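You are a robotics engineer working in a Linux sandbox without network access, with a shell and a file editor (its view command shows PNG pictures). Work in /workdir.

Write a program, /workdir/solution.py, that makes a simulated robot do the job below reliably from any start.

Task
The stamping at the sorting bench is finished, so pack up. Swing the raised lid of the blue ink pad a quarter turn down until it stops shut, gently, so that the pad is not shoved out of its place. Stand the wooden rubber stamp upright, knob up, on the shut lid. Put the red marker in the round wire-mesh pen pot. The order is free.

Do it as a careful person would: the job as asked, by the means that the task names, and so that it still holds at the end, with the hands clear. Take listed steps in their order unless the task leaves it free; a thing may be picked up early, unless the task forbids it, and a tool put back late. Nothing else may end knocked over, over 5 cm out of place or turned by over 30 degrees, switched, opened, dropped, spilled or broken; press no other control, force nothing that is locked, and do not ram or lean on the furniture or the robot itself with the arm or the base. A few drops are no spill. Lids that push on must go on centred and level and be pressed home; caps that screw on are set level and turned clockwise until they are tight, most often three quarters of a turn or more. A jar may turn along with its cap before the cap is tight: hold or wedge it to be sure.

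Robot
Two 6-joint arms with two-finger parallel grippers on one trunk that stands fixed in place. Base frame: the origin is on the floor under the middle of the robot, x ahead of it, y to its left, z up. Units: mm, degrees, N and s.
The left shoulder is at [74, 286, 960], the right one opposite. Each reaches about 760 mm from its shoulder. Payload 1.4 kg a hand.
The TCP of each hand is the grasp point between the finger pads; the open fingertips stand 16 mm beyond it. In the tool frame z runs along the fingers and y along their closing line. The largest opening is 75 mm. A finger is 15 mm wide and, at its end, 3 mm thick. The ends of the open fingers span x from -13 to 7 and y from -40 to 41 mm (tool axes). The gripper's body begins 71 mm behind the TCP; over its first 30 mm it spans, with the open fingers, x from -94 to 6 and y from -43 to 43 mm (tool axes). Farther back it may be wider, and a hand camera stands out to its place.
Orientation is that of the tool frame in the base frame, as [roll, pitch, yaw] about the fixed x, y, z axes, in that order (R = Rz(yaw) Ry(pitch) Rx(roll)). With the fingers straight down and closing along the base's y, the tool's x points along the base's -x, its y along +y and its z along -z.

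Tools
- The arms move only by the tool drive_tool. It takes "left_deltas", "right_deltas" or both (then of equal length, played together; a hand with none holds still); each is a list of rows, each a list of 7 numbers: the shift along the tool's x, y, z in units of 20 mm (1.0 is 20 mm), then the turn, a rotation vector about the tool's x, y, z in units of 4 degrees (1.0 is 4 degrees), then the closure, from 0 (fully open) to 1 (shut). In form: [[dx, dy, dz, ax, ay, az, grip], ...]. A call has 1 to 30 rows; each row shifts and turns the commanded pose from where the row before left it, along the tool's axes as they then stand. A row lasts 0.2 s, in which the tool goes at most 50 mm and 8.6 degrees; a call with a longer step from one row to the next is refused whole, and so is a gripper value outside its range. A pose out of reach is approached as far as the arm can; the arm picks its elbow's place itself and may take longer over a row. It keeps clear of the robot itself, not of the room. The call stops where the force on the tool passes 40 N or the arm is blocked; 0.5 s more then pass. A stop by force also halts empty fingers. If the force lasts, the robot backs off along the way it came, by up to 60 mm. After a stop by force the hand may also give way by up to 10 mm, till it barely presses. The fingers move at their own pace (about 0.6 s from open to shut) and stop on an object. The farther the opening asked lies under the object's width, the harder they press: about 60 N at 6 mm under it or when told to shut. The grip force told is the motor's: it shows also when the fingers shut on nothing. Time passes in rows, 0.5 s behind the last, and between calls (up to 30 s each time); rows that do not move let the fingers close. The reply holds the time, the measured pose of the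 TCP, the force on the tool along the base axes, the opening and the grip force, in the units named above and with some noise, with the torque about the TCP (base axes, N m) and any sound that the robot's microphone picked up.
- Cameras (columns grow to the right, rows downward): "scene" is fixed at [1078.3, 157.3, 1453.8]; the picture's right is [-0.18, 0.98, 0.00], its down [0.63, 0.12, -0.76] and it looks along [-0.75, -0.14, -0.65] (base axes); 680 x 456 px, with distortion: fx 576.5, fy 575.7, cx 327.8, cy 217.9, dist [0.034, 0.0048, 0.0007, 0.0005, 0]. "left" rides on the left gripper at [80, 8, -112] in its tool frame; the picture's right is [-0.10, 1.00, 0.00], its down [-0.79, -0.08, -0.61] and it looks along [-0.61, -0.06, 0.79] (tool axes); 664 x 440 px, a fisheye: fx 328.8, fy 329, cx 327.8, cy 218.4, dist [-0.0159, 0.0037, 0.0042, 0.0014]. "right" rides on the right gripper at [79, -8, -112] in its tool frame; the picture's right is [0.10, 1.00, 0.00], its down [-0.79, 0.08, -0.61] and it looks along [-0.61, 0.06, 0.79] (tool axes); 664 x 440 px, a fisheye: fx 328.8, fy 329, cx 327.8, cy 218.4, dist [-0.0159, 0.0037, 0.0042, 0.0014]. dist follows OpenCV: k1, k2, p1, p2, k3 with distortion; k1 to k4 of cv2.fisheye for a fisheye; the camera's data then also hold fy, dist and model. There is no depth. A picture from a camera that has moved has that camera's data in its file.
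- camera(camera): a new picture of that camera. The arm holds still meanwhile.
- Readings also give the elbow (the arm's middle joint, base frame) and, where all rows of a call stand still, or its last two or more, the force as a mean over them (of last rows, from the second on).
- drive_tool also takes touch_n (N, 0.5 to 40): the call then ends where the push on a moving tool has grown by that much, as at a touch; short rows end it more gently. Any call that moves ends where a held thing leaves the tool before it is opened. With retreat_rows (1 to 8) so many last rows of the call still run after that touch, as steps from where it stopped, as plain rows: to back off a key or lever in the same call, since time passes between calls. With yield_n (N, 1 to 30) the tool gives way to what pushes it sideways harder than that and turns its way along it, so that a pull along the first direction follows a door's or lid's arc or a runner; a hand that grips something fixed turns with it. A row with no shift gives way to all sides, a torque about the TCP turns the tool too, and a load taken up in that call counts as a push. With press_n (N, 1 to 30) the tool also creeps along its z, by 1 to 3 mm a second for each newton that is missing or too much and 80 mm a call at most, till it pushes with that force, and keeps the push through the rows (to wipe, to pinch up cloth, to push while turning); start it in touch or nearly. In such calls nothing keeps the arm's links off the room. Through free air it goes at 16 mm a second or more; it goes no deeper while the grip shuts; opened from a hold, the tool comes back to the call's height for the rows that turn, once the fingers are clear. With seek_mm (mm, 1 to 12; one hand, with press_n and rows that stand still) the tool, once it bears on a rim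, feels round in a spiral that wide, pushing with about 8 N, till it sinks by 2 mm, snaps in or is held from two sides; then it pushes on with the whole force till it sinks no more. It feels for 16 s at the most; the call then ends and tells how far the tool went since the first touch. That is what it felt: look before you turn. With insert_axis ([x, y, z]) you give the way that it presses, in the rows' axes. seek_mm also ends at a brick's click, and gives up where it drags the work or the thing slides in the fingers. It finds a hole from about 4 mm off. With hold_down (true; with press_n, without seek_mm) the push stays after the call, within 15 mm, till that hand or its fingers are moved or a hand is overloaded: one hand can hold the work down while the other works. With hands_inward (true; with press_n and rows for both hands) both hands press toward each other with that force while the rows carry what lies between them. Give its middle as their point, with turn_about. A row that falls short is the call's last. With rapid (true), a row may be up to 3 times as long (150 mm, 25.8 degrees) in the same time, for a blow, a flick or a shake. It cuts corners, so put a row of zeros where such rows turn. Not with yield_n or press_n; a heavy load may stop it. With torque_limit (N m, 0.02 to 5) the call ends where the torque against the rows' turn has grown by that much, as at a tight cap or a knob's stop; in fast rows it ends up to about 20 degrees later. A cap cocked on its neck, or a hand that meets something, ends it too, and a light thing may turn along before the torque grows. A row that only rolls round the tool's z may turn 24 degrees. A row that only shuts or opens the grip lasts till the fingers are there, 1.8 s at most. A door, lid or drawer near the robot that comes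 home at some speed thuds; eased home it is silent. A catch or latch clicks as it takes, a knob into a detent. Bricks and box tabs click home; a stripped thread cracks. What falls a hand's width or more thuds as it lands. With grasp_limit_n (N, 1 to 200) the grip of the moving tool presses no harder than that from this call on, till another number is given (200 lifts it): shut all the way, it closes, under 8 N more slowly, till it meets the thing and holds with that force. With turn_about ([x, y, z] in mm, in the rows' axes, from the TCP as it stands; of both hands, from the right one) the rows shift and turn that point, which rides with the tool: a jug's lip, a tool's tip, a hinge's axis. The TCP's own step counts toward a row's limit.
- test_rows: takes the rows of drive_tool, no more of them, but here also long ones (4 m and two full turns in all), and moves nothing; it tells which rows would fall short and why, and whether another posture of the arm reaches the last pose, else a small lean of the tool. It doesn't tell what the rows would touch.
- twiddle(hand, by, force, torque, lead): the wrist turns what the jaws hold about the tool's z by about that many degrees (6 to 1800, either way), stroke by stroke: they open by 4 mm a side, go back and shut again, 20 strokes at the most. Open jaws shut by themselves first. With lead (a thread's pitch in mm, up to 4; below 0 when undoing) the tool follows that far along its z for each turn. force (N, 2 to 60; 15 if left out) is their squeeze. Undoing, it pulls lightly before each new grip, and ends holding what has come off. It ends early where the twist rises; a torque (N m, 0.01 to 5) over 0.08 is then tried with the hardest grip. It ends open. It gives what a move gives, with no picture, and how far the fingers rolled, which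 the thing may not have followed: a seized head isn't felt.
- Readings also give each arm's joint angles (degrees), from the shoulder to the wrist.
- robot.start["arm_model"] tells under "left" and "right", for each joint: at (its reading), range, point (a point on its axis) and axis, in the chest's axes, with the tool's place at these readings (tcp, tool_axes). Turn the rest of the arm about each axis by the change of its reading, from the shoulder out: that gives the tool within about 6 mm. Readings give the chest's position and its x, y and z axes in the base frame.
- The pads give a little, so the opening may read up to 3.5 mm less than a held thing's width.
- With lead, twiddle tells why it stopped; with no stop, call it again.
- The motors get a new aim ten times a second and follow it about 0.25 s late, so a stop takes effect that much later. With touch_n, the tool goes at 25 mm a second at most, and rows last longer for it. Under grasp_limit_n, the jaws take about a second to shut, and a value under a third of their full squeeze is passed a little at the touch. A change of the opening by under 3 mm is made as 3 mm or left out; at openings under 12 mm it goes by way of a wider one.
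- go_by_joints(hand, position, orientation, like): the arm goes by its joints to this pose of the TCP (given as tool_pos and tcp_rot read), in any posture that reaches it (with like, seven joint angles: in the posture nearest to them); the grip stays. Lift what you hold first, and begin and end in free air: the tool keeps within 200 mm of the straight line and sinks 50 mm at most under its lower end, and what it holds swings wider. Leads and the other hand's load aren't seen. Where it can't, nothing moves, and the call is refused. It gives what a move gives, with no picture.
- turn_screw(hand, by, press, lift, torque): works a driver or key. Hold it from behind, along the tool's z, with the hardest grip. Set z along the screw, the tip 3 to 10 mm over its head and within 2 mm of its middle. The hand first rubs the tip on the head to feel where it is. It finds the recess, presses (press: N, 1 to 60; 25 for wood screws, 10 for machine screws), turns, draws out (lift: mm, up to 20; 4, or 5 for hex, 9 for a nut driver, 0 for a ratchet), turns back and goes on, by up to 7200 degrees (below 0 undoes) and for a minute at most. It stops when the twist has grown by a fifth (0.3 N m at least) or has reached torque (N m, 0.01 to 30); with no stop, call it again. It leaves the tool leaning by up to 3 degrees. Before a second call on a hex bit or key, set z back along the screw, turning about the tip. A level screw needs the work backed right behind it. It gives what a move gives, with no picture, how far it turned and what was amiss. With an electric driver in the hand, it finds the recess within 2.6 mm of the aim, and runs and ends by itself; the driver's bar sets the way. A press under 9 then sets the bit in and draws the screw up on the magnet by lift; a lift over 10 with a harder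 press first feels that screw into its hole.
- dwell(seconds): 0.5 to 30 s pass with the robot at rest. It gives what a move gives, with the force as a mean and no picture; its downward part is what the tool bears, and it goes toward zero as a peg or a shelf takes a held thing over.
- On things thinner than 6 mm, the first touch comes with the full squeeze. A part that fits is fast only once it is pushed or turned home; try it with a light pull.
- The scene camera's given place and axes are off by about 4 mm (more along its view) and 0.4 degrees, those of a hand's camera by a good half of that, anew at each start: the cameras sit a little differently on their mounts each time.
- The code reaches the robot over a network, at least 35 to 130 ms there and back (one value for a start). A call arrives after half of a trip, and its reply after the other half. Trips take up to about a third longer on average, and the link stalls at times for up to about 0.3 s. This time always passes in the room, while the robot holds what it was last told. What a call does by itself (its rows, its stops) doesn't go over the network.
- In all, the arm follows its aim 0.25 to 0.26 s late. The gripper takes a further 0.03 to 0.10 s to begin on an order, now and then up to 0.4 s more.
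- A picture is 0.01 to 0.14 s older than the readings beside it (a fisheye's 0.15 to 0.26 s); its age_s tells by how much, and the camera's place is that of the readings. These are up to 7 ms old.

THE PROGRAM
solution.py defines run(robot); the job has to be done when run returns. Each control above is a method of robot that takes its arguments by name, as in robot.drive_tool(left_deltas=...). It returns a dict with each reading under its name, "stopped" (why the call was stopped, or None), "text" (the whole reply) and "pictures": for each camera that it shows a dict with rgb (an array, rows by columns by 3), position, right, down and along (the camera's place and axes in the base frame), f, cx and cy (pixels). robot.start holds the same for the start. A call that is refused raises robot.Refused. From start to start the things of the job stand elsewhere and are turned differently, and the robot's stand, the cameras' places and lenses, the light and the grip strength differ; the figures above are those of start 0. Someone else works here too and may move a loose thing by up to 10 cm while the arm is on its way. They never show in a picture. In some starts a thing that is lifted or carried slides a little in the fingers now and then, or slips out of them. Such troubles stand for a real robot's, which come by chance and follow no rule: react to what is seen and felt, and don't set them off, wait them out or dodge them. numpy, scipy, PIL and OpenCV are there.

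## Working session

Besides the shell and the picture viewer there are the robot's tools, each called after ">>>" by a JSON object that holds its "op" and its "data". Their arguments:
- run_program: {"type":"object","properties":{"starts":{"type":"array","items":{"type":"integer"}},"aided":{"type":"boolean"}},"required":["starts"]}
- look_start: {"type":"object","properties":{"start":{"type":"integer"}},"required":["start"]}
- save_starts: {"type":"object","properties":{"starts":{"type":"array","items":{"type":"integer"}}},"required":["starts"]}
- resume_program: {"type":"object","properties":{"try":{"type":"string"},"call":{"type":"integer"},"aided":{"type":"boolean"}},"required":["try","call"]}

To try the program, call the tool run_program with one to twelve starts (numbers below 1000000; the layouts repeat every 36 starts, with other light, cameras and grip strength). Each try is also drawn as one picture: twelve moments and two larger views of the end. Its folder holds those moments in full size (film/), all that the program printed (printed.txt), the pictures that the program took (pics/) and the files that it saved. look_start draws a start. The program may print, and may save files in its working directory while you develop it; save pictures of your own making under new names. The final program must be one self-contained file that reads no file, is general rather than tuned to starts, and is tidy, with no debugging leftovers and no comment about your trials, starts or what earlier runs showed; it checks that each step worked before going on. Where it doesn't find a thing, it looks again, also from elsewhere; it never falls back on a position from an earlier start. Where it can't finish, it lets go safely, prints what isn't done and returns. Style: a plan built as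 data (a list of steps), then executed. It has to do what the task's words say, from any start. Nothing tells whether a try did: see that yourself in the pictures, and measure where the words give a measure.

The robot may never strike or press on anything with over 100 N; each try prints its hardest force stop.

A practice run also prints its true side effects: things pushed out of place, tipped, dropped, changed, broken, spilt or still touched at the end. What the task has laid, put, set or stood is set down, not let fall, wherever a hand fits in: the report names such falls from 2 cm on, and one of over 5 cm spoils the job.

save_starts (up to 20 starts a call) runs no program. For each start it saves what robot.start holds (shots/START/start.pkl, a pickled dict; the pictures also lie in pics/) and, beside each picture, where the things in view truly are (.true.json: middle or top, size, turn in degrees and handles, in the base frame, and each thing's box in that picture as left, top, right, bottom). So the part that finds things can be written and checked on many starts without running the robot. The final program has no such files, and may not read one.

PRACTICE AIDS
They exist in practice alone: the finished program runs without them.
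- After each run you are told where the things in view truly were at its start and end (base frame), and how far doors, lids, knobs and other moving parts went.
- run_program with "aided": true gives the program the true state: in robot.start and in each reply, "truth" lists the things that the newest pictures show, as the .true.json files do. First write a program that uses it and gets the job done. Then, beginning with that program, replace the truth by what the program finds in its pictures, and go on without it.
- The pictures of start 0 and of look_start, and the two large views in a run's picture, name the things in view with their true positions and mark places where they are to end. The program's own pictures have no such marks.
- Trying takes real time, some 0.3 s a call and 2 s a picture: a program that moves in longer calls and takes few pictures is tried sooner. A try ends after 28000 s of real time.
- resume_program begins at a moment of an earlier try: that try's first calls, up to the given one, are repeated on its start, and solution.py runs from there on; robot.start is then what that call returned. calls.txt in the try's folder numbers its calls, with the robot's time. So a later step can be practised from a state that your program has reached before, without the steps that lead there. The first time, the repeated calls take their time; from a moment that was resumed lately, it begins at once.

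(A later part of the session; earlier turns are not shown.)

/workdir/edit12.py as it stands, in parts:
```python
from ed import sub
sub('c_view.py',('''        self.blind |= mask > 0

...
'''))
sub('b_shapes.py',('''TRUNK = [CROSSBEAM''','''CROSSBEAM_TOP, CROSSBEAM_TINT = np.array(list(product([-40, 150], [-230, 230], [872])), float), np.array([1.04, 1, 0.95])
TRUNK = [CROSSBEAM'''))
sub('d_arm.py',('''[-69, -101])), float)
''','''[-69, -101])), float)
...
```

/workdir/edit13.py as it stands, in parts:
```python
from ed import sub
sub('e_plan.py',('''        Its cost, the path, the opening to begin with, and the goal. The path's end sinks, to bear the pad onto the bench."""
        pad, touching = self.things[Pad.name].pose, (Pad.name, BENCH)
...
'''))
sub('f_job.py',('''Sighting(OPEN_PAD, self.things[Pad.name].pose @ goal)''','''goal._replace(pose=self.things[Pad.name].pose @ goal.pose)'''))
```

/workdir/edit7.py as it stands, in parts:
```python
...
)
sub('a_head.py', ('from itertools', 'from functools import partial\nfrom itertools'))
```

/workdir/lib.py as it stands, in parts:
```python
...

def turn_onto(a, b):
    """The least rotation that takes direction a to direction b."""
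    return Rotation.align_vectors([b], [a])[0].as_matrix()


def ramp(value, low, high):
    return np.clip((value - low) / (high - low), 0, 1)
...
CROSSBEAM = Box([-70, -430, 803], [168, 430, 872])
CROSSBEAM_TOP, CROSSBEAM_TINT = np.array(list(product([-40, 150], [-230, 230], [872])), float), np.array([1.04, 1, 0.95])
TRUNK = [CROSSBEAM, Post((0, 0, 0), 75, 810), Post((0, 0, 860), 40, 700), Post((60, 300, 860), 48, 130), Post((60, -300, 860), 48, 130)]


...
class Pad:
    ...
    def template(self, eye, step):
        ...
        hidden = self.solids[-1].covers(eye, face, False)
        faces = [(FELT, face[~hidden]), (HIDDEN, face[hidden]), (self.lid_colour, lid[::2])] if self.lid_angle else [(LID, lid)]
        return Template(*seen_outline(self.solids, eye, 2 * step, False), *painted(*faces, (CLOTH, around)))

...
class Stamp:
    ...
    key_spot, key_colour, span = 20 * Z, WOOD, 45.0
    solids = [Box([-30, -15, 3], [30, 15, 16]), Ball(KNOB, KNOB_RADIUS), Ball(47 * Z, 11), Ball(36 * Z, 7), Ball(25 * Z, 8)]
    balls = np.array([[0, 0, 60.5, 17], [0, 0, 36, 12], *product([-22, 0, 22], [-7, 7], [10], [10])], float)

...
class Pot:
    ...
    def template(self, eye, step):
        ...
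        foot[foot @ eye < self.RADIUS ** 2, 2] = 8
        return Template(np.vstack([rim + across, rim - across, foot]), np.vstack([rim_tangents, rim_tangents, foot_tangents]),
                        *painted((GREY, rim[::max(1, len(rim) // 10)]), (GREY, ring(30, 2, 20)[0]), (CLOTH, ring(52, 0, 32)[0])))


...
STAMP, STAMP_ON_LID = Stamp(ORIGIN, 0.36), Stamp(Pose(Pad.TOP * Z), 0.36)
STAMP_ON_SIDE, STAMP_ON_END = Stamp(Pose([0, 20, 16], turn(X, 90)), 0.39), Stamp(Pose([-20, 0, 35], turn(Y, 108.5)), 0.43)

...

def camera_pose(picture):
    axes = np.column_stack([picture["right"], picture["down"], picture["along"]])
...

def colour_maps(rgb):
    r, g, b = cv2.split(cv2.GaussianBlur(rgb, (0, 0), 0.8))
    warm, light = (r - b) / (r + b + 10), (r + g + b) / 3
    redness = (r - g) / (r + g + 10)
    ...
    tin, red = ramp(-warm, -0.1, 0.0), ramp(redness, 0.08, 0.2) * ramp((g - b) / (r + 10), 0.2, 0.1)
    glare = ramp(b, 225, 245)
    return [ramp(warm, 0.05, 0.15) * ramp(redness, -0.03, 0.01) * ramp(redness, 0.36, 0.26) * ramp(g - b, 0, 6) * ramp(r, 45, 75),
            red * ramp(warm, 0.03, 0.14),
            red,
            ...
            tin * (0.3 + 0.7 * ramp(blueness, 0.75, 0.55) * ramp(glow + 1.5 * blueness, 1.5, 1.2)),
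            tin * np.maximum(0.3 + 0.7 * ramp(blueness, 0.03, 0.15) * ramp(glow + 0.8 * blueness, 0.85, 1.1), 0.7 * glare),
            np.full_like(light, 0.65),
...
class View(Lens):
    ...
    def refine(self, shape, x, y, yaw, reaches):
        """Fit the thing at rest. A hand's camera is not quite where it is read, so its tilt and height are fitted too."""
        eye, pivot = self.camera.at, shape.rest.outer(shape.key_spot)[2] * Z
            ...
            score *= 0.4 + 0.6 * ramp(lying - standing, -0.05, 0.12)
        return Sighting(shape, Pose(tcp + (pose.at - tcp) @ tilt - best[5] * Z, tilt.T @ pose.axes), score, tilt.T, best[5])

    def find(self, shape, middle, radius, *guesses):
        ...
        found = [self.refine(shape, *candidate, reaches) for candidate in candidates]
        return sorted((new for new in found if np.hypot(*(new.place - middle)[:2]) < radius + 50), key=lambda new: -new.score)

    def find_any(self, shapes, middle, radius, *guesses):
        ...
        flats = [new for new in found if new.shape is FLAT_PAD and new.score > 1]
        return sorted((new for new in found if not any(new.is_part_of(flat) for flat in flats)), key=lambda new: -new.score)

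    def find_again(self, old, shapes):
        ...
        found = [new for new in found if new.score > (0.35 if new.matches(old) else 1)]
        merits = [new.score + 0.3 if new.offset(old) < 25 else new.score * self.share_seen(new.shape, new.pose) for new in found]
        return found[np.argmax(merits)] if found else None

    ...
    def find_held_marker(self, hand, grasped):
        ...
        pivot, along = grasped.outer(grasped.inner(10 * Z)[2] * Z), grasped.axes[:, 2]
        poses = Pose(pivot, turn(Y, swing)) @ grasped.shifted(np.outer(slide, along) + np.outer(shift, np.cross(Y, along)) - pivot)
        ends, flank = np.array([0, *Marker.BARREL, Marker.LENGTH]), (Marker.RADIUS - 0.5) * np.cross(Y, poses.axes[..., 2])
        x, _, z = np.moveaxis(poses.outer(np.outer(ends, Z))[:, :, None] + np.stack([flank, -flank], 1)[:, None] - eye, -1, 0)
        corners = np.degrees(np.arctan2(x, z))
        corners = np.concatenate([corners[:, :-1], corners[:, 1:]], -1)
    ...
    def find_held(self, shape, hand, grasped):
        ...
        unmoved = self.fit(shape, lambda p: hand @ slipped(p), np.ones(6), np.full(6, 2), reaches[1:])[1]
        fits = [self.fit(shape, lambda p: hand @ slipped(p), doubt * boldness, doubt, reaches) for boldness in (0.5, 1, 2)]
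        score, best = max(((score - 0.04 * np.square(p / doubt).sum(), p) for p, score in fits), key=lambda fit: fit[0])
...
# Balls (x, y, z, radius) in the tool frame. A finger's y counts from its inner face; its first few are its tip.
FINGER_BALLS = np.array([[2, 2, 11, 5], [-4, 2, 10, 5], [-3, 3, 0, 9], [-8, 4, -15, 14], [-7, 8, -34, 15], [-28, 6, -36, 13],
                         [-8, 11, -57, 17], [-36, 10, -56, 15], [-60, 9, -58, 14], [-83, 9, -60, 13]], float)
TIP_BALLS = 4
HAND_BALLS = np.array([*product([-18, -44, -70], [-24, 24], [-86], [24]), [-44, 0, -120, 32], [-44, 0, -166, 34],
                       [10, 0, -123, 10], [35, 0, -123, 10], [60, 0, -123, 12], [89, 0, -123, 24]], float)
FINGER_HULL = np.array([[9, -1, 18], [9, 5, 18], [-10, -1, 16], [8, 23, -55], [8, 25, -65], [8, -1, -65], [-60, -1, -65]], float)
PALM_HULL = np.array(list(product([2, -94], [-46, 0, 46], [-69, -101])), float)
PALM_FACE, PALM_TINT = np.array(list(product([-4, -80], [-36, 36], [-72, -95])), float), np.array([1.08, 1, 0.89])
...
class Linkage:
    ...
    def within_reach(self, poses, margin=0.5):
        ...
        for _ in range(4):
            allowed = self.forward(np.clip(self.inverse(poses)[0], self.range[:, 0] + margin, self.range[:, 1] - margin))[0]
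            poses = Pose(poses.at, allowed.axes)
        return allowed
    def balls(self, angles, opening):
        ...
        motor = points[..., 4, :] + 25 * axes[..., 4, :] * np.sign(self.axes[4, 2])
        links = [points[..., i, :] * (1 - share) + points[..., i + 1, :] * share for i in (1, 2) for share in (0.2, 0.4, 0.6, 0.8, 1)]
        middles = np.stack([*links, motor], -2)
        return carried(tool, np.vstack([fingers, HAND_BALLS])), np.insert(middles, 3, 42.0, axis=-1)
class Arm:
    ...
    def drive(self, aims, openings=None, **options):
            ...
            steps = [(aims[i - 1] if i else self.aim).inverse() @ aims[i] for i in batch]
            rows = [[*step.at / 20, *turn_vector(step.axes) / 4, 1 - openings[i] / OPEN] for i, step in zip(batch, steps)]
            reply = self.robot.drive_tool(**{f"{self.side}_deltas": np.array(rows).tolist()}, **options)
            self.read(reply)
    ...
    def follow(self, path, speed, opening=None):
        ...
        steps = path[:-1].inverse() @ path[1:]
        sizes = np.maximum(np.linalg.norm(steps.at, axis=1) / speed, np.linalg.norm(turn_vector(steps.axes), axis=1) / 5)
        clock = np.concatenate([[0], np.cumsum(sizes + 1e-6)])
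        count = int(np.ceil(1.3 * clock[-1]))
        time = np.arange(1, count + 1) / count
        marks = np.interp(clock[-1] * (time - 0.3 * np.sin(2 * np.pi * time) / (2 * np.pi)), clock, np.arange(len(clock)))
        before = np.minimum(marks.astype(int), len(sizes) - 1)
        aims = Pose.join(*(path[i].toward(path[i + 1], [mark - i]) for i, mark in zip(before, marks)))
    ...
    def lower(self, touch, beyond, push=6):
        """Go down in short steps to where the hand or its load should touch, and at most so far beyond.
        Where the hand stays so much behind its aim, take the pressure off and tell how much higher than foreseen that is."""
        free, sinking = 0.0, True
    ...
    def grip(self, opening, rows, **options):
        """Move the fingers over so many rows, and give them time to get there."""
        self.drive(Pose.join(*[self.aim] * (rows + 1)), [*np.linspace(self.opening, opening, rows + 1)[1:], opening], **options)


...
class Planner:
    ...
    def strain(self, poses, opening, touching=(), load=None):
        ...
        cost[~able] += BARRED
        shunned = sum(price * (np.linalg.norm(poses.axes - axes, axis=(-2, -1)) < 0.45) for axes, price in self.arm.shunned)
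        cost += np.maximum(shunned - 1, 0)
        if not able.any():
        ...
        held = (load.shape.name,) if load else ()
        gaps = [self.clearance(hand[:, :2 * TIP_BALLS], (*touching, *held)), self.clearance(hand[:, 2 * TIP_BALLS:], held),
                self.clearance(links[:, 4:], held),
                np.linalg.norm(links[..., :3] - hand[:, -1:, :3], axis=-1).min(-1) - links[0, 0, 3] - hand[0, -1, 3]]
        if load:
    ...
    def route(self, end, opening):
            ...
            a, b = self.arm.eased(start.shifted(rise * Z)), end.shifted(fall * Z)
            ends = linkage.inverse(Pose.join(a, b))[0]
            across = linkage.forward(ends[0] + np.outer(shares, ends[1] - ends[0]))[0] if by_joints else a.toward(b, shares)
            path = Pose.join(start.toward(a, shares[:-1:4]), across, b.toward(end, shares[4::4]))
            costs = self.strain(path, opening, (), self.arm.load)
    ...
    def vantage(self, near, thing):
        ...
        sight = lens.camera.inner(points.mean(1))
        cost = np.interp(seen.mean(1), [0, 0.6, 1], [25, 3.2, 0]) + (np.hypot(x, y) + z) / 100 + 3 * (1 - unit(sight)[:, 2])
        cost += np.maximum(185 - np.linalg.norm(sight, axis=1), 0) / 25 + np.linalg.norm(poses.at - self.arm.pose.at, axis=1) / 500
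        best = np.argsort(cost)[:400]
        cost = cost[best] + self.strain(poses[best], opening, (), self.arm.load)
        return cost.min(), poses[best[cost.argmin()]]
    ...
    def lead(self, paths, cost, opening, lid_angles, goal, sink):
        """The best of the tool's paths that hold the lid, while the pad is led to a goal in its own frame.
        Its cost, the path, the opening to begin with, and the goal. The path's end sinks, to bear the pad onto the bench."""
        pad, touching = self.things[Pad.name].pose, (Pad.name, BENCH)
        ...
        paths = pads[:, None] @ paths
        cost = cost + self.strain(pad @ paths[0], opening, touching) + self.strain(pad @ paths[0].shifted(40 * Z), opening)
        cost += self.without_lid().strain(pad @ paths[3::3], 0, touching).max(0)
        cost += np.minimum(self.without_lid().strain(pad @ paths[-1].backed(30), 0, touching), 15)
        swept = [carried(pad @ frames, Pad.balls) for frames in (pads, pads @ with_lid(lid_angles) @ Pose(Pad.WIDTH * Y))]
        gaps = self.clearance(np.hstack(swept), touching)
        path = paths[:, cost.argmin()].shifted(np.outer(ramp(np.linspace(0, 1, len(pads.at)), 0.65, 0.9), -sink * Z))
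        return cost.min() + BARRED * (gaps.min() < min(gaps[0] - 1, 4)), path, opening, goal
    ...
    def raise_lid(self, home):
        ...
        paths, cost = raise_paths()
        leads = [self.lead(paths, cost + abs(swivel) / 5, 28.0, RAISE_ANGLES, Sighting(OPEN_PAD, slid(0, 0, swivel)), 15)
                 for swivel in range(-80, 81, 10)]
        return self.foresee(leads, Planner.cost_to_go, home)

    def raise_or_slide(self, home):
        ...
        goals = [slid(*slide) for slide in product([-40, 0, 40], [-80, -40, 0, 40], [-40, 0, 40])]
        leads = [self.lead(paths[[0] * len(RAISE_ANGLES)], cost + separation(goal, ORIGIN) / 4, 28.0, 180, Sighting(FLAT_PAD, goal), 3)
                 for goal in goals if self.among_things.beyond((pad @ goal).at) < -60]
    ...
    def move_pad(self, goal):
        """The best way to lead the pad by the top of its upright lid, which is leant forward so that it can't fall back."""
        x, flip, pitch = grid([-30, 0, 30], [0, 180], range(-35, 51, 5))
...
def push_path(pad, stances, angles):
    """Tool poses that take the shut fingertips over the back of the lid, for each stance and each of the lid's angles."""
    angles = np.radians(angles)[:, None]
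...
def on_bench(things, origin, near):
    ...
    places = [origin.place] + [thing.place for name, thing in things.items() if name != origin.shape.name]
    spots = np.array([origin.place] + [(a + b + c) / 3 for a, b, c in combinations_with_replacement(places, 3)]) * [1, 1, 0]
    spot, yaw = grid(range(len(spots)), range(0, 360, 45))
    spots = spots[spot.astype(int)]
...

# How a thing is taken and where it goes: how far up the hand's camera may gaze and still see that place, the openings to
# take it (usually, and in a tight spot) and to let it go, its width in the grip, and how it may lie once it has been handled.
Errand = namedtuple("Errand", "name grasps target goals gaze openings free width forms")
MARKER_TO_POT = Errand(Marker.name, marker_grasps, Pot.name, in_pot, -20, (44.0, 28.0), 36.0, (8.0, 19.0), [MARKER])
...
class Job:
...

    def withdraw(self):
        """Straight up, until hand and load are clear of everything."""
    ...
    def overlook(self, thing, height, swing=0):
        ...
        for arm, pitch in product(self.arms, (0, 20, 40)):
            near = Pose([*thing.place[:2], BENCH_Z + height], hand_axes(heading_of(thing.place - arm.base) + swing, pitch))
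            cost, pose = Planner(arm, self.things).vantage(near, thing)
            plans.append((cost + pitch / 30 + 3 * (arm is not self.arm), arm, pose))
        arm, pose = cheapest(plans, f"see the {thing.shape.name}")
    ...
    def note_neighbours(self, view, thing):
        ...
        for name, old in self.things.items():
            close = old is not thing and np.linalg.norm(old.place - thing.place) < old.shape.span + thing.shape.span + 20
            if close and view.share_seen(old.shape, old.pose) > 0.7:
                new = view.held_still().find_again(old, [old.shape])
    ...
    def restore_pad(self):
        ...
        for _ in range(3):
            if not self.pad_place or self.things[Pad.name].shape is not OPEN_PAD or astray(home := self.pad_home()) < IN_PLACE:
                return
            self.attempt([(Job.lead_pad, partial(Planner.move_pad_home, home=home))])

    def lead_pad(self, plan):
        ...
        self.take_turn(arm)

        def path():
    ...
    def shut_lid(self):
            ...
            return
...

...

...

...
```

```bash
cd /workdir; cp lib.py v/lib_before.py; cat > edit14.py <<'E'
from ed import sub
sub('a_head.py', ('''def turn_onto(a, b):
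    """The least rotation that takes direction a to direction b."""
    return Rotation.align_vectors([b], [a])[0].as_matrix()


''', ''))
sub('b_shapes.py',
('CROSSBEAM_TOP, CROSSBEAM_TINT = np.array(list(product([-40, 150], [-230, 230], [872])), float), np.array([1.04, 1, 0.95])',
 'CROSSBEAM_TOP = np.array(list(product([-40, 150], [-230, 230], [872])), float)\nCROSSBEAM_TINT = np.array([1.04, 1, 0.95])'),
('Post((0, 0, 860), 40, 700), Post((60, 300', 'Post((0, 0, 860), 40, 700),\n         Post((60, 300'),
('''        faces = [(FELT, face[~hidden]), (HIDDEN, face[hidden]), (self.lid_colour, lid[::2])] if self.lid_angle else [(LID, lid)]
''', '''        inside = [(FELT, face[~hidden]), (HIDDEN, face[hidden]), (self.lid_colour, lid[::2])]
        faces = inside if self.lid_angle else [(LID, lid)]
'''),
('[30, 15, 16]), Ball(KNOB, KNOB_RADIUS)', '[30, 15, 16]),\n              Ball(KNOB, KNOB_RADIUS)'),
('''        return Template(np.vstack([rim + across, rim - across, foot]), np.vstack([rim_tangents, rim_tangents, foot_tangents]),
                        *painted((GREY, rim[::max(1, len(rim) // 10)]), (GREY, ring(30, 2, 20)[0]), (CLOTH, ring(52, 0, 32)[0])))
''', '''        points, tangents = [rim + across, rim - across, foot], [rim_tangents, rim_tangents, foot_tangents]
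        return Template(np.vstack(points), np.vstack(tangents), *painted(
            (GREY, rim[::max(1, len(rim) // 10)]), (GREY, ring(30, 2, 20)[0]), (CLOTH, ring(52, 0, 32)[0])))
'''),
('STAMP_ON_SIDE, STAMP_ON_END = Stamp(Pose([0, 20, 16], turn(X, 90)), 0.39), Stamp(', 'STAMP_ON_SIDE = Stamp(Pose([0, 20, 16], turn(X, 90)), 0.39)\nSTAMP_ON_END = Stamp('))
sub('c_view.py',
('''    glare = ramp(b, 225, 245)
    return [ramp(warm, 0.05, 0.15) * ramp(redness, -0.03, 0.01) * ramp(redness, 0.36, 0.26) * ramp(g - b, 0, 6) * ramp(r, 45, 75),
''', '''    brown = ramp(warm, 0.05, 0.15) * ramp(redness, -0.03, 0.01) * ramp(redness, 0.36, 0.26)
    lid, glare = ramp(blueness, 0.03, 0.15) * ramp(glow + 0.8 * blueness, 0.85, 1.1), ramp(b, 225, 245)
    return [brown * ramp(g - b, 0, 6) * ramp(r, 45, 75),
'''),
('0.3 + 0.7 * ramp(blueness, 0.03, 0.15) * ramp(glow + 0.8 * blueness, 0.85, 1.1), 0.7 * glare', '0.3 + 0.7 * lid, 0.7 * glare'),
('''def colour_maps(rgb):
''', '''def colour_maps(rgb):
    """How much each pixel looks like each of the COLOURS."""
'''),
("A hand's camera is not quite where it is read, so its tilt and height are fitted too.", "A hand's camera is not quite where it is read, so fit its tilt and height too."),
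('''        return Sighting(shape, Pose(tcp + (pose.at - tcp) @ tilt - best[5] * Z, tilt.T @ pose.axes), score, tilt.T, best[5])
''', '''        levelled = Pose(tcp + (pose.at - tcp) @ tilt - best[5] * Z, tilt.T @ pose.axes)
        return Sighting(shape, levelled, score, tilt.T, best[5])
'''),
('sorted((new for new in found if np.hypot(*(new.place - middle)[:2]) < radius + 50), key=lambda new: -new.score)', 'best_first(new for new in found if np.hypot(*(new.place - middle)[:2]) < radius + 50)'),
('sorted((new for new in found if not any(new.is_part_of(flat) for flat in flats)), key=lambda new: -new.score)', 'best_first(new for new in found if not any(new.is_part_of(flat) for flat in flats))'),
('''def camera_pose(picture):''', '''def best_first(sightings):
    return sorted(sightings, key=lambda sighting: -sighting.score)


def camera_pose(picture):'''),
('self.share_seen(new.shape, new.pose) for new in found]', 'self.share_seen(new.shape, new.pose)\n                  for new in found]'),
('''        poses = Pose(pivot, turn(Y, swing)) @ grasped.shifted(np.outer(slide, along) + np.outer(shift, np.cross(Y, along)) - pivot)
        ends, flank = np.array([0, *Marker.BARREL, Marker.LENGTH]), (Marker.RADIUS - 0.5) * np.cross(Y, poses.axes[..., 2])
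        x, _, z = np.moveaxis(poses.outer(np.outer(ends, Z))[:, :, None] + np.stack([flank, -flank], 1)[:, None] - eye, -1, 0)
''', '''        slips = np.outer(slide, along) + np.outer(shift, np.cross(Y, along))
        poses = Pose(pivot, turn(Y, swing)) @ grasped.shifted(slips - pivot)
        ends = np.array([0, *Marker.BARREL, Marker.LENGTH])
        flank = (Marker.RADIUS - 0.5) * np.cross(Y, poses.axes[..., 2])
        edges = poses.outer(np.outer(ends, Z))[:, :, None] + np.stack([flank, -flank], 1)[:, None]
        x, _, z = np.moveaxis(edges - eye, -1, 0)
'''),
('doubt * boldness, doubt, reaches) for boldness in (0.5, 1, 2)]', 'doubt * scale, doubt, reaches) for scale in (0.5, 1, 2)]'))
sub('d_arm.py',
('''[-7, 8, -34, 15], [-28, 6, -36, 13],
                         [-8, 11, -57, 17], [-36, 10, -56, 15], [-60, 9, -58, 14], [-83, 9, -60, 13]], float)''',
 '''[-7, 8, -34, 15],
                         [-28, 6, -36, 13], [-8, 11, -57, 17], [-36, 10, -56, 15], [-60, 9, -58, 14],
                         [-83, 9, -60, 13]], float)'''),
('[-10, -1, 16], [8, 23, -55]', '[-10, -1, 16],\n                        [8, 23, -55]'),
('''            allowed = self.forward(np.clip(self.inverse(poses)[0], self.range[:, 0] + margin, self.range[:, 1] - margin))[0]
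''', '''            angles = np.clip(self.inverse(poses)[0], self.range[:, 0] + margin, self.range[:, 1] - margin)
            allowed = self.forward(angles)[0]
'''),
('points[..., i + 1, :] * share for i in (1, 2)', 'points[..., i + 1, :] * share\n                 for i in (1, 2)'),
('1 - openings[i] / OPEN] for i, step', '1 - openings[i] / OPEN]\n                    for i, step'),
('''        sizes = np.maximum(np.linalg.norm(steps.at, axis=1) / speed, np.linalg.norm(turn_vector(steps.axes), axis=1) / 5)
''', '''        sizes = np.maximum(np.linalg.norm(steps.at, axis=1) / speed, angle_between(steps, ORIGIN) / 5)
'''),
('''        marks = np.interp(clock[-1] * (time - 0.3 * np.sin(2 * np.pi * time) / (2 * np.pi)), clock, np.arange(len(clock)))
''', '''        progress = time - 0.3 * np.sin(2 * np.pi * time) / (2 * np.pi)
        marks = np.interp(clock[-1] * progress, clock, np.arange(len(clock)))
'''),
('Where the hand stays so much behind its aim, take the pressure off and tell how much higher than foreseen that is.', 'Where it stays behind its aim, take the pressure off and tell how much higher than foreseen that is.'),
('''        self.drive(Pose.join(*[self.aim] * (rows + 1)), [*np.linspace(self.opening, opening, rows + 1)[1:], opening], **options)
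''', '''        openings = [*np.linspace(self.opening, opening, rows + 1)[1:], opening]
        self.drive(Pose.join(*[self.aim] * len(openings)), openings, **options)
'''))
sub('e_plan.py',
('< 0.45) for axes, price', '< 0.45)\n                      for axes, price'),
('(*touching, *held)), self.clearance(hand[:, 2 * TIP_BALLS:], held),\n                self.clearance(links', '(*touching, *held)),\n                self.clearance(hand[:, 2 * TIP_BALLS:], held),\n                self.clearance(links'),
('''            ends = linkage.inverse(Pose.join(a, b))[0]
            across = linkage.forward(ends[0] + np.outer(shares, ends[1] - ends[0]))[0] if by_joints else a.toward(b, shares)
''', '''            first, last = linkage.inverse(Pose.join(a, b))[0]
            across = linkage.forward(first + np.outer(shares, last - first))[0] if by_joints else a.toward(b, shares)
'''),
('''        cost = np.interp(seen.mean(1), [0, 0.6, 1], [25, 3.2, 0]) + (np.hypot(x, y) + z) / 100 + 3 * (1 - unit(sight)[:, 2])
        cost += np.maximum(185 - np.linalg.norm(sight, axis=1), 0) / 25 + np.linalg.norm(poses.at - self.arm.pose.at, axis=1) / 500
''', '''        cost = np.interp(seen.mean(1), [0, 0.6, 1], [25, 3.2, 0])
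        cost += 3 * (1 - unit(sight)[:, 2]) + np.maximum(185 - np.linalg.norm(sight, axis=1), 0) / 25
        cost += (np.hypot(x, y) + z) / 100 + np.linalg.norm(poses.at - self.arm.pose.at, axis=1) / 500
'''),
("Its cost, the path, the opening to begin with, and the goal. The path's end sinks, to bear the pad onto the bench.", "Its cost, the path, the first opening and the goal. The path's end sinks, to bear the pad onto the bench."),
('''        cost = cost + self.strain(pad @ paths[0], opening, touching) + self.strain(pad @ paths[0].shifted(40 * Z), opening)
''', '''        cost = cost + self.strain(pad @ paths[0], opening, touching)
        cost += self.strain(pad @ paths[0].shifted(40 * Z), opening)
'''),
('''        swept = [carried(pad @ frames, Pad.balls) for frames in (pads, pads @ with_lid(lid_angles) @ Pose(Pad.WIDTH * Y))]
        gaps = self.clearance(np.hstack(swept), touching)
''', '''        lids = pads @ with_lid(lid_angles) @ Pose(Pad.WIDTH * Y)
        gaps = self.clearance(np.hstack([carried(pad @ frames, Pad.balls) for frames in (pads, lids)]), touching)
'''),
('''        leads = [self.lead(paths, cost + abs(swivel) / 5, 28.0, RAISE_ANGLES, Sighting(OPEN_PAD, slid(0, 0, swivel)), 15)
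                 for swivel in range(-80, 81, 10)]
''', '''        leads = [self.lead(paths, cost + abs(yaw) / 5, 28.0, RAISE_ANGLES, Sighting(OPEN_PAD, slid(0, 0, yaw)), 15)
                 for yaw in range(-80, 81, 10)]
'''),
('''        leads = [self.lead(paths[[0] * len(RAISE_ANGLES)], cost + separation''', '''        pinches = paths[[0] * len(RAISE_ANGLES)]
        leads = [self.lead(pinches, cost + separation'''),
("by the top of its upright lid, which is leant forward so that it can't fall back.", "by the top of its upright lid, leant forward so that it can't fall back."),
("for each stance and each of the lid's angles.", "for each stance and lid angle."),
('''    spots = np.array([origin.place] + [(a + b + c) / 3 for a, b, c in combinations_with_replacement(places, 3)]) * [1, 1, 0]
''', '''    between = [(a + b + c) / 3 for a, b, c in combinations_with_replacement(places, 3)]
    spots = np.array([origin.place, *between]) * [1, 1, 0]
'''),
('''# How a thing is taken and where it goes: how far up the hand's camera may gaze and still see that place, the openings to
# take it (usually, and in a tight spot) and to let it go, its width in the grip, and how it may lie once it has been handled.
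''', '''# How a thing is taken and where it goes; how far up the hand's camera may gaze and still see that place;
# the openings to take it (usually, and in a tight spot) and to let it go; its width in the grip;
# and how it may lie once it has been handled.
'''))
sub('f_job.py',
('''            near = Pose([*thing.place[:2], BENCH_Z + height], hand_axes(heading_of(thing.place - arm.base) + swing, pitch))
            cost, pose = Planner(arm, self.things).vantage(near, thing)
''', '''            axes = hand_axes(heading_of(thing.place - arm.base) + swing, pitch)
            cost, pose = Planner(arm, self.things).vantage(Pose([*thing.place[:2], BENCH_Z + height], axes), thing)
'''),
('''            close = old is not thing and np.linalg.norm(old.place - thing.place) < old.shape.span + thing.shape.span + 20
            if close and view''', '''            close = np.linalg.norm(old.place - thing.place) < old.shape.span + thing.shape.span + 20
            if close and old is not thing and view'''),
('''            if not self.pad_place or self.things[Pad.name].shape is not OPEN_PAD or astray(home := self.pad_home()) < IN_PLACE:
                return
''', '''            handled = self.pad_place and self.things[Pad.name].shape is OPEN_PAD
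            if not handled or astray(home := self.pad_home()) < IN_PLACE:
                return
'''),
('''        way, _, _, arm = cheapest([(*plan(Planner(arm, self.things)), arm) for arm in self.arms], "take hold of the lid")
        self.take_turn(arm)
''', '''        way, _, _ = self.choose_arm(plan, "take hold of the lid")
        arm = self.arm
'''),
('''        stance, arm = cheapest([(*Planner(arm, self.things).push(), arm) for arm in self.arms], "reach the lid")
        self.take_turn(arm)
''', '''        stance, = self.choose_arm(Planner.push, "reach the lid")
        arm = self.arm
'''),
('''        name = errand.name
        choice, _, arm = cheapest([(*Planner(arm, self.things).carry(errand), arm) for arm in self.arms], f"take the {name}")
        self.take_turn(arm)
''', '''        choice, _ = self.choose_arm(partial(Planner.carry, errand=errand), f"take the {errand.name}")
        arm, name = self.arm, errand.name
'''),
('''    def withdraw(self):''', '''    def choose_arm(self, plan, what):
        """Give the turn to the arm that has the better plan, and tell that plan."""
        *details, arm = cheapest([(*plan(Planner(arm, self.things)), arm) for arm in self.arms], what)
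        self.take_turn(arm)
        return details

    def withdraw(self):'''),
("and it is not lying beside the pot. It need not be looked for again.", "and it isn't lying beside the pot. Then it is left alone."),
('RECOVERIES = 2 * [[(Job.withdraw,), (Job.deliver,)]] + 3 * [[(Job.withdraw,), (Job.put_back,)]] + [[(Job.put_down_here,)]]',
 '''# After a setback, the first of these that goes through frees the hand.
RECOVERIES = [*2 * [[(Job.withdraw,), (Job.deliver,)]],
              *3 * [[(Job.withdraw,), (Job.put_back,)]],
              [(Job.put_down_here,)]]'''))
E
python3 edit14.py && ./build.sh && awk 'length>120 {print FNR": "$0}' lib.py; grep -n "turn_onto" *.py | grep -v "^lib\|^solution" | head -3; export OMP_NUM_THREADS=1 OPENBLAS_NUM_THREADS=1; python3 t_plan.py "[0,2,13,26]" | cut -c1-200; sed -n 1,40p t_scene2.py
```

```text
edit14.py:2:sub('a_head.py', ('''def turn_onto(a, b):
t_held.py:13:        if sh is MARKER: H=Pose(k*[1,0,1],turn_onto(H.axes[:,2],H.axes[:,2]*[1,0,1]))@Pose(-k*[1,0,1])@H
0: push 0.8 0.3 | marker 1.5 1003.8 [31,56,82,16,105,27] tilt 30 > [27,44,104,51,148,-68] tilt 60 gc0.0 |  stamp inf 1.0 [6,58,64,46,74,-52] tilt 20 > [19,35,103,21,90,0] tilt 20 gc0.0 0.4s
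2: push 24.0 0.9 | marker 1.5 3.2 [31,56,82,16,105,27] tilt 30 > [-13,36,118,23,30,94] tilt 60 gc0.0 |  stamp inf 2.1 [6,39,105,41,130,97] tilt 40 > [27,59,67,15,101,14] tilt 40 gc0.0 0.3s
13: push 6187.0 1.0 | marker inf 1.5 [6,27,136,0,109,48] tilt 25 > [9,54,80,51,33,79] tilt 57 gc0.4 |  stamp inf 1.4 [-79,15,141,24,90,71] tilt 0 > [-47,15,136,30,90,20] tilt 0 gc0.0 0.4s
26: push 3.2 0.3 | marker 8.0 inf [30,64,62,50,92,29] tilt 5 > [15,41,116,27,22,91] tilt 68 gc1.7 |  stamp 1.5 1.3 [16,26,123,31,90,76] tilt 0 > [27,57,63,60,90,96] tilt 0 gc0.2 0.4s
from dev import *
import os
cv2.setNumThreads(1)
def one(i):
    st=pickle.load(open(f'shots/{i}/start.pkl','rb')); T=truth(i)
    class R:
        start=st
        camera=staticmethod(lambda camera: st)
    job=Job(R); v=job.view(); s=''
    for sh in [OPEN_PAD,STAMP,MARKER,POT]:
        f=v.find_any([sh],400*X,750); q=true_pose(T,sh)
        if not f: s+=f'| {sh.name} NONE '; continue
        d,y=perr(sh,f[0].pose,q)
        wrong=max([x.score for x in f if np.linalg.norm(perr(sh,x.pose,q)[0])>25 or abs(perr(sh,x.pose,q)[1])>25]+[0])
        bad='!!' if np.linalg.norm(d)>25 or abs(y)>15 else ''
        if bad or f[0].score<1.2 or wrong>1.2 and sh is not MARKER: s+=f'| {sh.name} {bad}{f[0].score:.2f}/{wrong:.2f} {d[0]:.0f},{d[1]:.0f},{y:.0f} '
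    return s and f'{i} ({i%36}) '+s
if __name__=='__main__':
    for i in sorted(map(int,os.listdir('shots'))):
        if s:=one(i): print(s,flush=True)
```

```bash
cd /workdir; ./mk.sh
```

```text
(no output)
```

>>> {"op": "run_program", "data": {"starts": [2101,2108,2100,2102,2103,2104,2105,2106,2107,2109,2110,2111], "aided": true}}

```text
start 2101: the program ran to its end; ended at 260 s after 155 calls; force stops 0; side effects: none; picture: runs/087_start2101/film.png
truly, at the start (base frame, mm): ink pad lid middle [202.0, -490.0, 764.0], turned to 85.0 degrees (shut 0.0, open 180.0); rubber stamp middle [139.0, -519.0, 759.0], turned -116.0 degrees; ink pad middle [223.0, -457.0, 726.0], turned 147.0 degrees; red marker middle [403.0, -325.0, 727.0], turned -135.0 degrees; pen pot middle [467.0, -70.0, 769.0], turned 7.0 degrees; marker cap middle [450.0, -372.0, 727.0], turned -135.0 degrees; oblong clear tub middle [523.0, -536.0, 754.0], turned -137.0 degrees; oblong transfer offcut middle [334.0, -727.0, 725.0], its own corners [[342.0, -698.0, 724.0], [307.0, -736.0, 724.0], [327.0, -755.0, 724.0], [362.0, -717.0, 724.0]], 100% lying open
truly, at the end (base frame, mm): ink pad lid middle [223.0, -457.0, 733.0], turned to -0.0 degrees (shut 0.0, open 180.0); rubber stamp middle [226.0, -459.0, 775.0], turned -33.0 degrees; ink pad middle [223.0, -457.0, 726.0], turned 147.0 degrees; red marker middle [467.0, -88.0, 803.0], turned 50.0 degrees; pen pot middle [467.0, -70.0, 769.0], turned 7.0 degrees; oblong transfer offcut middle [334.0, -727.0, 725.0], its own corners [[342.0, -698.0, 724.0], [307.0, -736.0, 724.0], [327.0, -755.0, 724.0], [362.0, -717.0, 724.0]], 100% lying open; cut-out transfer middle [363.0, -731.0, 725.0], its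 own corners [[361.0, -695.0, 724.0], [327.0, -730.0, 726.0], [376.0, -753.0, 724.0], [385.0, -744.0, 724.0]], 100% lying open; oblong clear tub middle [523.0, -536.0, 754.0], turned -137.0 degrees; pointed transfer offcut middle [336.0, -776.0, 724.0], its own corners [[333.0, -758.0, 724.0], [333.0, -758.0, 724.0], [335.0, -792.0, 724.0], [352.0, -779.0, 724.0]], 100% lying open
truly, parts that move: ink pad lid turns from 0 (shut) to 180 (open) degrees: 85 at the start, -0 to 85 on the way, -0 at the end; large catalogue cover turns from 0 (shut) to 178 (open) degrees: -0 at the start, -0 to -0 on the way, -0 at the end
#155 t260 All done.

start 2108: the program ran to its end; ended at 246 s after 146 calls; force stops 0; side effects: none; picture: runs/087_start2108/film.png
truly, at the start (base frame, mm): ink pad lid middle [297.0, -400.0, 764.0], turned to 85.0 degrees (shut 0.0, open 180.0); rubber stamp middle [165.0, -522.0, 759.0], turned 46.0 degrees; ink pad middle [276.0, -433.0, 726.0], turned -32.0 degrees; red marker middle [403.0, -325.0, 727.0], turned -135.0 degrees; pen pot middle [453.0, -42.0, 769.0], turned -102.0 degrees; marker cap middle [450.0, -372.0, 727.0], turned -135.0 degrees; oblong clear tub middle [523.0, -536.0, 754.0], turned -137.0 degrees
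truly, at the end (base frame, mm): ink pad lid middle [276.0, -433.0, 733.0], turned to -0.0 degrees (shut 0.0, open 180.0); rubber stamp middle [273.0, -432.0, 775.0], turned 133.0 degrees; ink pad middle [276.0, -433.0, 726.0], turned -32.0 degrees; red marker middle [456.0, -24.0, 802.0], turned 131.0 degrees; pen pot middle [453.0, -41.0, 769.0], turned -102.0 degrees; oblong transfer offcut middle [334.0, -727.0, 725.0], its own corners [[342.0, -698.0, 724.0], [307.0, -736.0, 724.0], [327.0, -755.0, 724.0], [362.0, -717.0, 724.0]], 100% lying open; cut-out transfer middle [363.0, -731.0, 725.0], its own corners [[361.0, -695.0, 724.0], [327.0, -730.0, 726.0], [376.0, -753.0, 724.0], [385.0, -744.0, 724.0]], 100% lying open; oblong clear tub middle [523.0, -536.0, 754.0], turned -137.0 degrees; pointed transfer offcut middle [336.0, -776.0, 724.0], its own corners [[333.0, -758.0, 724.0], [333.0, -758.0, 724.0], [335.0, -792.0, 724.0], [352.0, -779.0, 724.0]], 100% lying open
truly, parts that move: ink pad lid turns from 0 (shut) to 180 (open) degrees: 85 at the start, -0 to 85 on the way, -0 at the end; large catalogue cover turns from 0 (shut) to 178 (open) degrees: -0 at the start, -0 to -0 on the way, -0 at the end
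#146 t246 All done.

start 2100: the program ran to its end; ended at 264 s after 155 calls; force stops 0; side effects: pen pot was pushed out of place; picture: runs/087_start2100/film.png
truly, at the start (base frame, mm): ink pad lid middle [595.0, -142.0, 764.0], turned to 85.0 degrees (shut 0.0, open 180.0); rubber stamp middle [469.0, -380.0, 759.0], turned -21.0 degrees; ink pad middle [607.0, -105.0, 726.0], turned 161.0 degrees; red marker middle [565.0, 5.0, 727.0], turned -90.0 degrees; pen pot middle [434.0, 108.0, 769.0], turned 10.0 degrees
truly, at the end (base frame, mm): ink pad lid middle [608.0, -105.0, 733.0], turned to -0.0 degrees (shut 0.0, open 180.0); rubber stamp middle [606.0, -112.0, 775.0], turned -31.0 degrees; ink pad middle [608.0, -105.0, 726.0], turned 161.0 degrees; red marker middle [374.0, 148.0, 803.0], turned 143.0 degrees; pen pot middle [391.0, 156.0, 769.0], turned 33.0 degrees
truly, parts that move: ink pad lid turns from 0 (shut) to 180 (open) degrees: 85 at the start, -0 to 85 on the way, -0 at the end; large catalogue cover turns from 0 (shut) to 178 (open) degrees: -0 at the start, -0 to -0 on the way, -0 at the end
#68 t134 setback: the pen pot is not where it was
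#155 t264 All done.

start 2102: the program ran to its end; ended at 330 s after 189 calls; force stops 0; side effects: none; picture: runs/087_start2102/film.png
truly, at the start (base frame, mm): ink pad lid middle [537.0, -284.0, 764.0], turned to 85.0 degrees (shut 0.0, open 180.0); rubber stamp middle [377.0, -172.0, 759.0], turned 3.0 degrees; ink pad middle [538.0, -245.0, 726.0], turned 179.0 degrees; red marker middle [515.0, 55.0, 727.0], turned -90.0 degrees; pen pot middle [356.0, 122.0, 769.0], turned -130.0 degrees; marker cap middle [581.0, 55.0, 727.0], turned -90.0 degrees
truly, at the end (base frame, mm): ink pad lid middle [538.0, -245.0, 733.0], turned to -0.0 degrees (shut 0.0, open 180.0); rubber stamp middle [545.0, -245.0, 775.0], turned -23.0 degrees; ink pad middle [538.0, -245.0, 726.0], turned 179.0 degrees; red marker middle [365.0, 119.0, 814.0], turned -169.0 degrees; pen pot middle [356.0, 122.0, 769.0], turned -130.0 degrees
truly, parts that move: ink pad lid turns from 0 (shut) to 180 (open) degrees: 85 at the start, -0 to 85 on the way, -0 at the end; large catalogue cover turns from 0 (shut) to 178 (open) degrees: -0 at the start, -0 to -0 on the way, -0 at the end
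#35 t82 setback: there is no free way to take the red marker
#36 t86 setback: the marker is not in the pot
#65 t134 setback: the left arm stopped short: the red marker slipped out
#69 t140 setback: the marker is not in the pot
#189 t330 All done.

start 2103: the program ran to its end; ended at 220 s after 141 calls; force stops 0; side effects: none; picture: runs/087_start2103/film.png
truly, at the start (base frame, mm): ink pad lid middle [357.0, -416.0, 764.0], turned to 85.0 degrees (shut 0.0, open 180.0); rubber stamp middle [265.0, -460.0, 759.0], turned 74.0 degrees; ink pad middle [353.0, -377.0, 726.0], turned -173.0 degrees; red marker middle [438.0, -289.0, 727.0], turned -135.0 degrees; pen pot middle [499.0, -8.0, 769.0], turned -156.0 degrees; oblong transfer offcut middle [370.0, -691.0, 725.0], its own corners [[377.0, -663.0, 724.0], [342.0, -701.0, 724.0], [362.0, -720.0, 724.0], [398.0, -682.0, 724.0]], 100% lying open; cut-out transfer middle [398.0, -696.0, 725.0], its own corners [[397.0, -659.0, 724.0], [362.0, -695.0, 726.0], [412.0, -718.0, 724.0], [420.0, -709.0, 724.0]], 100% lying open; pointed transfer offcut middle [372.0, -740.0, 724.0], its own corners [[368.0, -723.0, 724.0], [368.0, -723.0, 724.0], [371.0, -756.0, 724.0], [388.0, -744.0, 724.0]], 100% lying open; blank grey slip middle [212.0, -838.0, 731.0], its own corners [[223.0, -810.0, 730.0], [186.0, -852.0, 730.0], [201.0, -866.0, 730.0], [239.0, -825.0, 729.0]], 100% lying open
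truly, at the end (base frame, mm): ink pad lid middle [353.0, -377.0, 733.0], turned to -0.0 degrees (shut 0.0, open 180.0); rubber stamp middle [353.0, -377.0, 775.0], turned 9.0 degrees; ink pad middle [353.0, -377.0, 726.0], turned -173.0 degrees; red marker middle [494.0, 10.0, 803.0], turned -128.0 degrees; pen pot middle [499.0, -8.0, 769.0], turned -156.0 degrees; oblong transfer offcut middle [370.0, -691.0, 725.0], its own corners [[377.0, -663.0, 724.0], [342.0, -701.0, 724.0], [362.0, -720.0, 724.0], [398.0, -682.0, 724.0]], 100% lying open; cut-out transfer middle [398.0, -696.0, 725.0], its own corners [[397.0, -659.0, 724.0], [362.0, -695.0, 726.0], [412.0, -718.0, 724.0], [420.0, -709.0, 724.0]], 100% lying open; pointed transfer offcut middle [372.0, -740.0, 724.0], its own corners [[368.0, -723.0, 724.0], [368.0, -723.0, 724.0], [371.0, -756.0, 724.0], [388.0, -744.0, 724.0]], 100% lying open; oblong clear tub middle [559.0, -501.0, 754.0], turned -137.0 degrees; blank grey slip middle [212.0, -838.0, 731.0], its own corners [[223.0, -810.0, 730.0], [186.0, -852.0, 730.0], [201.0, -866.0, 730.0], [239.0, -825.0, 729.0]], 100% lying open
truly, parts that move: ink pad lid turns from 0 (shut) to 180 (open) degrees: 85 at the start, -0 to 85 on the way, -0 at the end
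#141 t220 All done.

start 2104: the program ran to its end; ended at 253 s after 153 calls; force stops 0; side effects: none; picture: runs/087_start2104/film.png
truly, at the start (base frame, mm): ink pad lid middle [546.0, -148.0, 764.0], turned to 85.0 degrees (shut 0.0, open 180.0); rubber stamp middle [427.0, -262.0, 759.0], turned 146.0 degrees; ink pad middle [572.0, -119.0, 726.0], turned 138.0 degrees; red marker middle [565.0, 55.0, 727.0], turned -90.0 degrees; pen pot middle [448.0, 184.0, 769.0], turned -180.0 degrees
truly, at the end (base frame, mm): ink pad lid middle [573.0, -119.0, 733.0], turned to -0.0 degrees (shut 0.0, open 180.0); rubber stamp middle [581.0, -119.0, 775.0], turned 137.0 degrees; ink pad middle [573.0, -119.0, 726.0], turned 138.0 degrees; red marker middle [448.0, 202.0, 803.0], turned -96.0 degrees; pen pot middle [448.0, 184.0, 769.0], turned -180.0 degrees
truly, parts that move: ink pad lid turns from 0 (shut) to 180 (open) degrees: 85 at the start, -0 to 85 on the way, -0 at the end
#153 t253 All done.

start 2105: the program ran to its end; ended at 256 s after 158 calls; force stops 0; side effects: none; picture: runs/087_start2105/film.png
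truly, at the start (base frame, mm): ink pad lid middle [438.0, -139.0, 764.0], turned to 85.0 degrees (shut 0.0, open 180.0); rubber stamp middle [366.0, -25.0, 759.0], turned 109.0 degrees; ink pad middle [475.0, -128.0, 726.0], turned 107.0 degrees; red marker middle [515.0, 105.0, 727.0], turned -90.0 degrees; pen pot middle [559.0, 280.0, 769.0], turned -1.0 degrees; marker cap middle [582.0, 105.0, 727.0], turned -90.0 degrees
truly, at the end (base frame, mm): ink pad lid middle [476.0, -128.0, 733.0], turned to -0.0 degrees (shut 0.0, open 180.0); rubber stamp middle [472.0, -131.0, 775.0], turned 107.0 degrees; ink pad middle [476.0, -128.0, 726.0], turned 107.0 degrees; red marker middle [551.0, 286.0, 814.0], turned 67.0 degrees; pen pot middle [559.0, 280.0, 769.0], turned -1.0 degrees
truly, parts that move: ink pad lid turns from 0 (shut) to 180 (open) degrees: 85 at the start, -0 to 85 on the way, -0 at the end
#158 t256 All done.

start 2106: the program ran to its end; ended at 246 s after 147 calls; force stops 0; side effects: none; picture: runs/087_start2106/film.png
truly, at the start (base frame, mm): ink pad lid middle [468.0, -172.0, 764.0], turned to 85.0 degrees (shut 0.0, open 180.0); rubber stamp middle [332.0, -325.0, 759.0], turned -75.0 degrees; ink pad middle [429.0, -174.0, 726.0], turned -87.0 degrees; red marker middle [465.0, 5.0, 727.0], turned -90.0 degrees; pen pot middle [350.0, 139.0, 769.0], turned -155.0 degrees; marker cap middle [531.0, 5.0, 727.0], turned -90.0 degrees
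truly, at the end (base frame, mm): ink pad lid middle [428.0, -174.0, 733.0], turned to -0.0 degrees (shut 0.0, open 180.0); rubber stamp middle [428.0, -176.0, 775.0], turned -86.0 degrees; ink pad middle [428.0, -174.0, 726.0], turned -87.0 degrees; red marker middle [336.0, 127.0, 803.0], turned -51.0 degrees; pen pot middle [350.0, 139.0, 769.0], turned -155.0 degrees
truly, parts that move: ink pad lid turns from 0 (shut) to 180 (open) degrees: 85 at the start, -0 to 85 on the way, -0 at the end
#147 t246 All done.

start 2107: the program ran to its end; ended at 260 s after 158 calls; force stops 0; side effects: none; picture: runs/087_start2107/film.png
truly, at the start (base frame, mm): ink pad lid middle [500.0, -94.0, 764.0], turned to 85.0 degrees (shut 0.0, open 180.0); rubber stamp middle [351.0, -317.0, 759.0], turned 153.0 degrees; ink pad middle [500.0, -133.0, 726.0], turned 0.0 degrees; red marker middle [515.0, 55.0, 727.0], turned -90.0 degrees; pen pot middle [347.0, 146.0, 769.0], turned 17.0 degrees; marker cap middle [581.0, 55.0, 727.0], turned -90.0 degrees
truly, at the end (base frame, mm): ink pad lid middle [420.0, -150.0, 733.0], turned to -0.0 degrees (shut 0.0, open 180.0); rubber stamp middle [424.0, -151.0, 775.0], turned 166.0 degrees; ink pad middle [420.0, -150.0, 726.0], turned 1.0 degrees; red marker middle [333.0, 135.0, 803.0], turned -48.0 degrees; pen pot middle [347.0, 145.0, 769.0], turned 17.0 degrees
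truly, parts that move: ink pad lid turns from 0 (shut) to 180 (open) degrees: 85 at the start, -0 to 85 on the way, -0 at the end
#158 t260 All done.

start 2109: the program ran to its end; ended at 329 s after 173 calls; force stops 0; side effects: none; picture: runs/087_start2109/film.png
truly, at the start (base frame, mm): ink pad lid middle [560.0, -74.0, 764.0], turned to 85.0 degrees (shut 0.0, open 180.0); rubber stamp middle [536.0, -239.0, 759.0], turned -96.0 degrees; ink pad middle [584.0, -43.0, 726.0], turned 142.0 degrees; red marker middle [565.0, 55.0, 727.0], turned -90.0 degrees; pen pot middle [476.0, 330.0, 769.0], turned -85.0 degrees
truly, at the end (base frame, mm): ink pad lid middle [628.0, -84.0, 733.0], turned to -0.0 degrees (shut 0.0, open 180.0); rubber stamp middle [634.0, -85.0, 775.0], turned -47.0 degrees; ink pad middle [628.0, -84.0, 726.0], turned 133.0 degrees; red marker middle [468.0, 314.0, 802.0], turned 52.0 degrees; pen pot middle [476.0, 330.0, 769.0], turned -85.0 degrees; marker cap middle [483.0, 348.0, 746.0], turned 52.0 degrees
truly, parts that move: ink pad lid turns from 0 (shut) to 180 (open) degrees: 85 at the start, -0 to 85.3 on the way, -0 at the end; large catalogue cover turns from 0 (shut) to 178 (open) degrees: -0 at the start, -0 to -0 on the way, -0 at the end
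#17 t50 setback: the ink pad is not where it was
#23 t85 setback: the lid is not seen to be shut
#173 t329 All done.

start 2110: the program ran to its end; ended at 273 s after 158 calls; force stops 0; side effects: none; picture: runs/087_start2110/film.png
truly, at the start (base frame, mm): ink pad lid middle [560.0, -45.0, 764.0], turned to 85.0 degrees (shut 0.0, open 180.0); rubber stamp middle [377.0, -84.0, 759.0], turned 128.0 degrees; ink pad middle [537.0, -14.0, 726.0], turned -143.0 degrees; red marker middle [515.0, 105.0, 727.0], turned -90.0 degrees; pen pot middle [496.0, 242.0, 769.0], turned 57.0 degrees; marker cap middle [582.0, 105.0, 727.0], turned -90.0 degrees
truly, at the end (base frame, mm): ink pad lid middle [538.0, -13.0, 733.0], turned to -0.0 degrees (shut 0.0, open 180.0); rubber stamp middle [537.0, -6.0, 775.0], turned 53.0 degrees; ink pad middle [538.0, -13.0, 726.0], turned -143.0 degrees; red marker middle [499.0, 245.0, 814.0], turned -69.0 degrees; pen pot middle [496.0, 242.0, 769.0], turned 57.0 degrees
truly, parts that move: ink pad lid turns from 0 (shut) to 180 (open) degrees: 85 at the start, -0 to 85 on the way, -0 at the end
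#158 t273 All done.

start 2111: the program ran to its end; ended at 257 s after 147 calls; force stops 0; side effects: none; picture: runs/087_start2111/film.png
truly, at the start (base frame, mm): ink pad lid middle [567.0, -233.0, 764.0], turned to 85.0 degrees (shut 0.0, open 180.0); rubber stamp middle [388.0, -290.0, 759.0], turned 69.0 degrees; ink pad middle [528.0, -233.0, 726.0], turned -90.0 degrees; red marker middle [565.0, 5.0, 727.0], turned -90.0 degrees; pen pot middle [422.0, 99.0, 769.0], turned 52.0 degrees
truly, at the end (base frame, mm): ink pad lid middle [529.0, -233.0, 733.0], turned to -0.0 degrees (shut 0.0, open 180.0); rubber stamp middle [533.0, -235.0, 775.0], turned 73.0 degrees; ink pad middle [529.0, -233.0, 726.0], turned -90.0 degrees; red marker middle [420.0, 125.0, 811.0], turned 34.0 degrees; pen pot middle [422.0, 99.0, 769.0], turned 52.0 degrees
truly, parts that move: ink pad lid turns from 0 (shut) to 180 (open) degrees: 85 at the start, -0 to 85 on the way, -0 at the end
#147 t257 All done.
```

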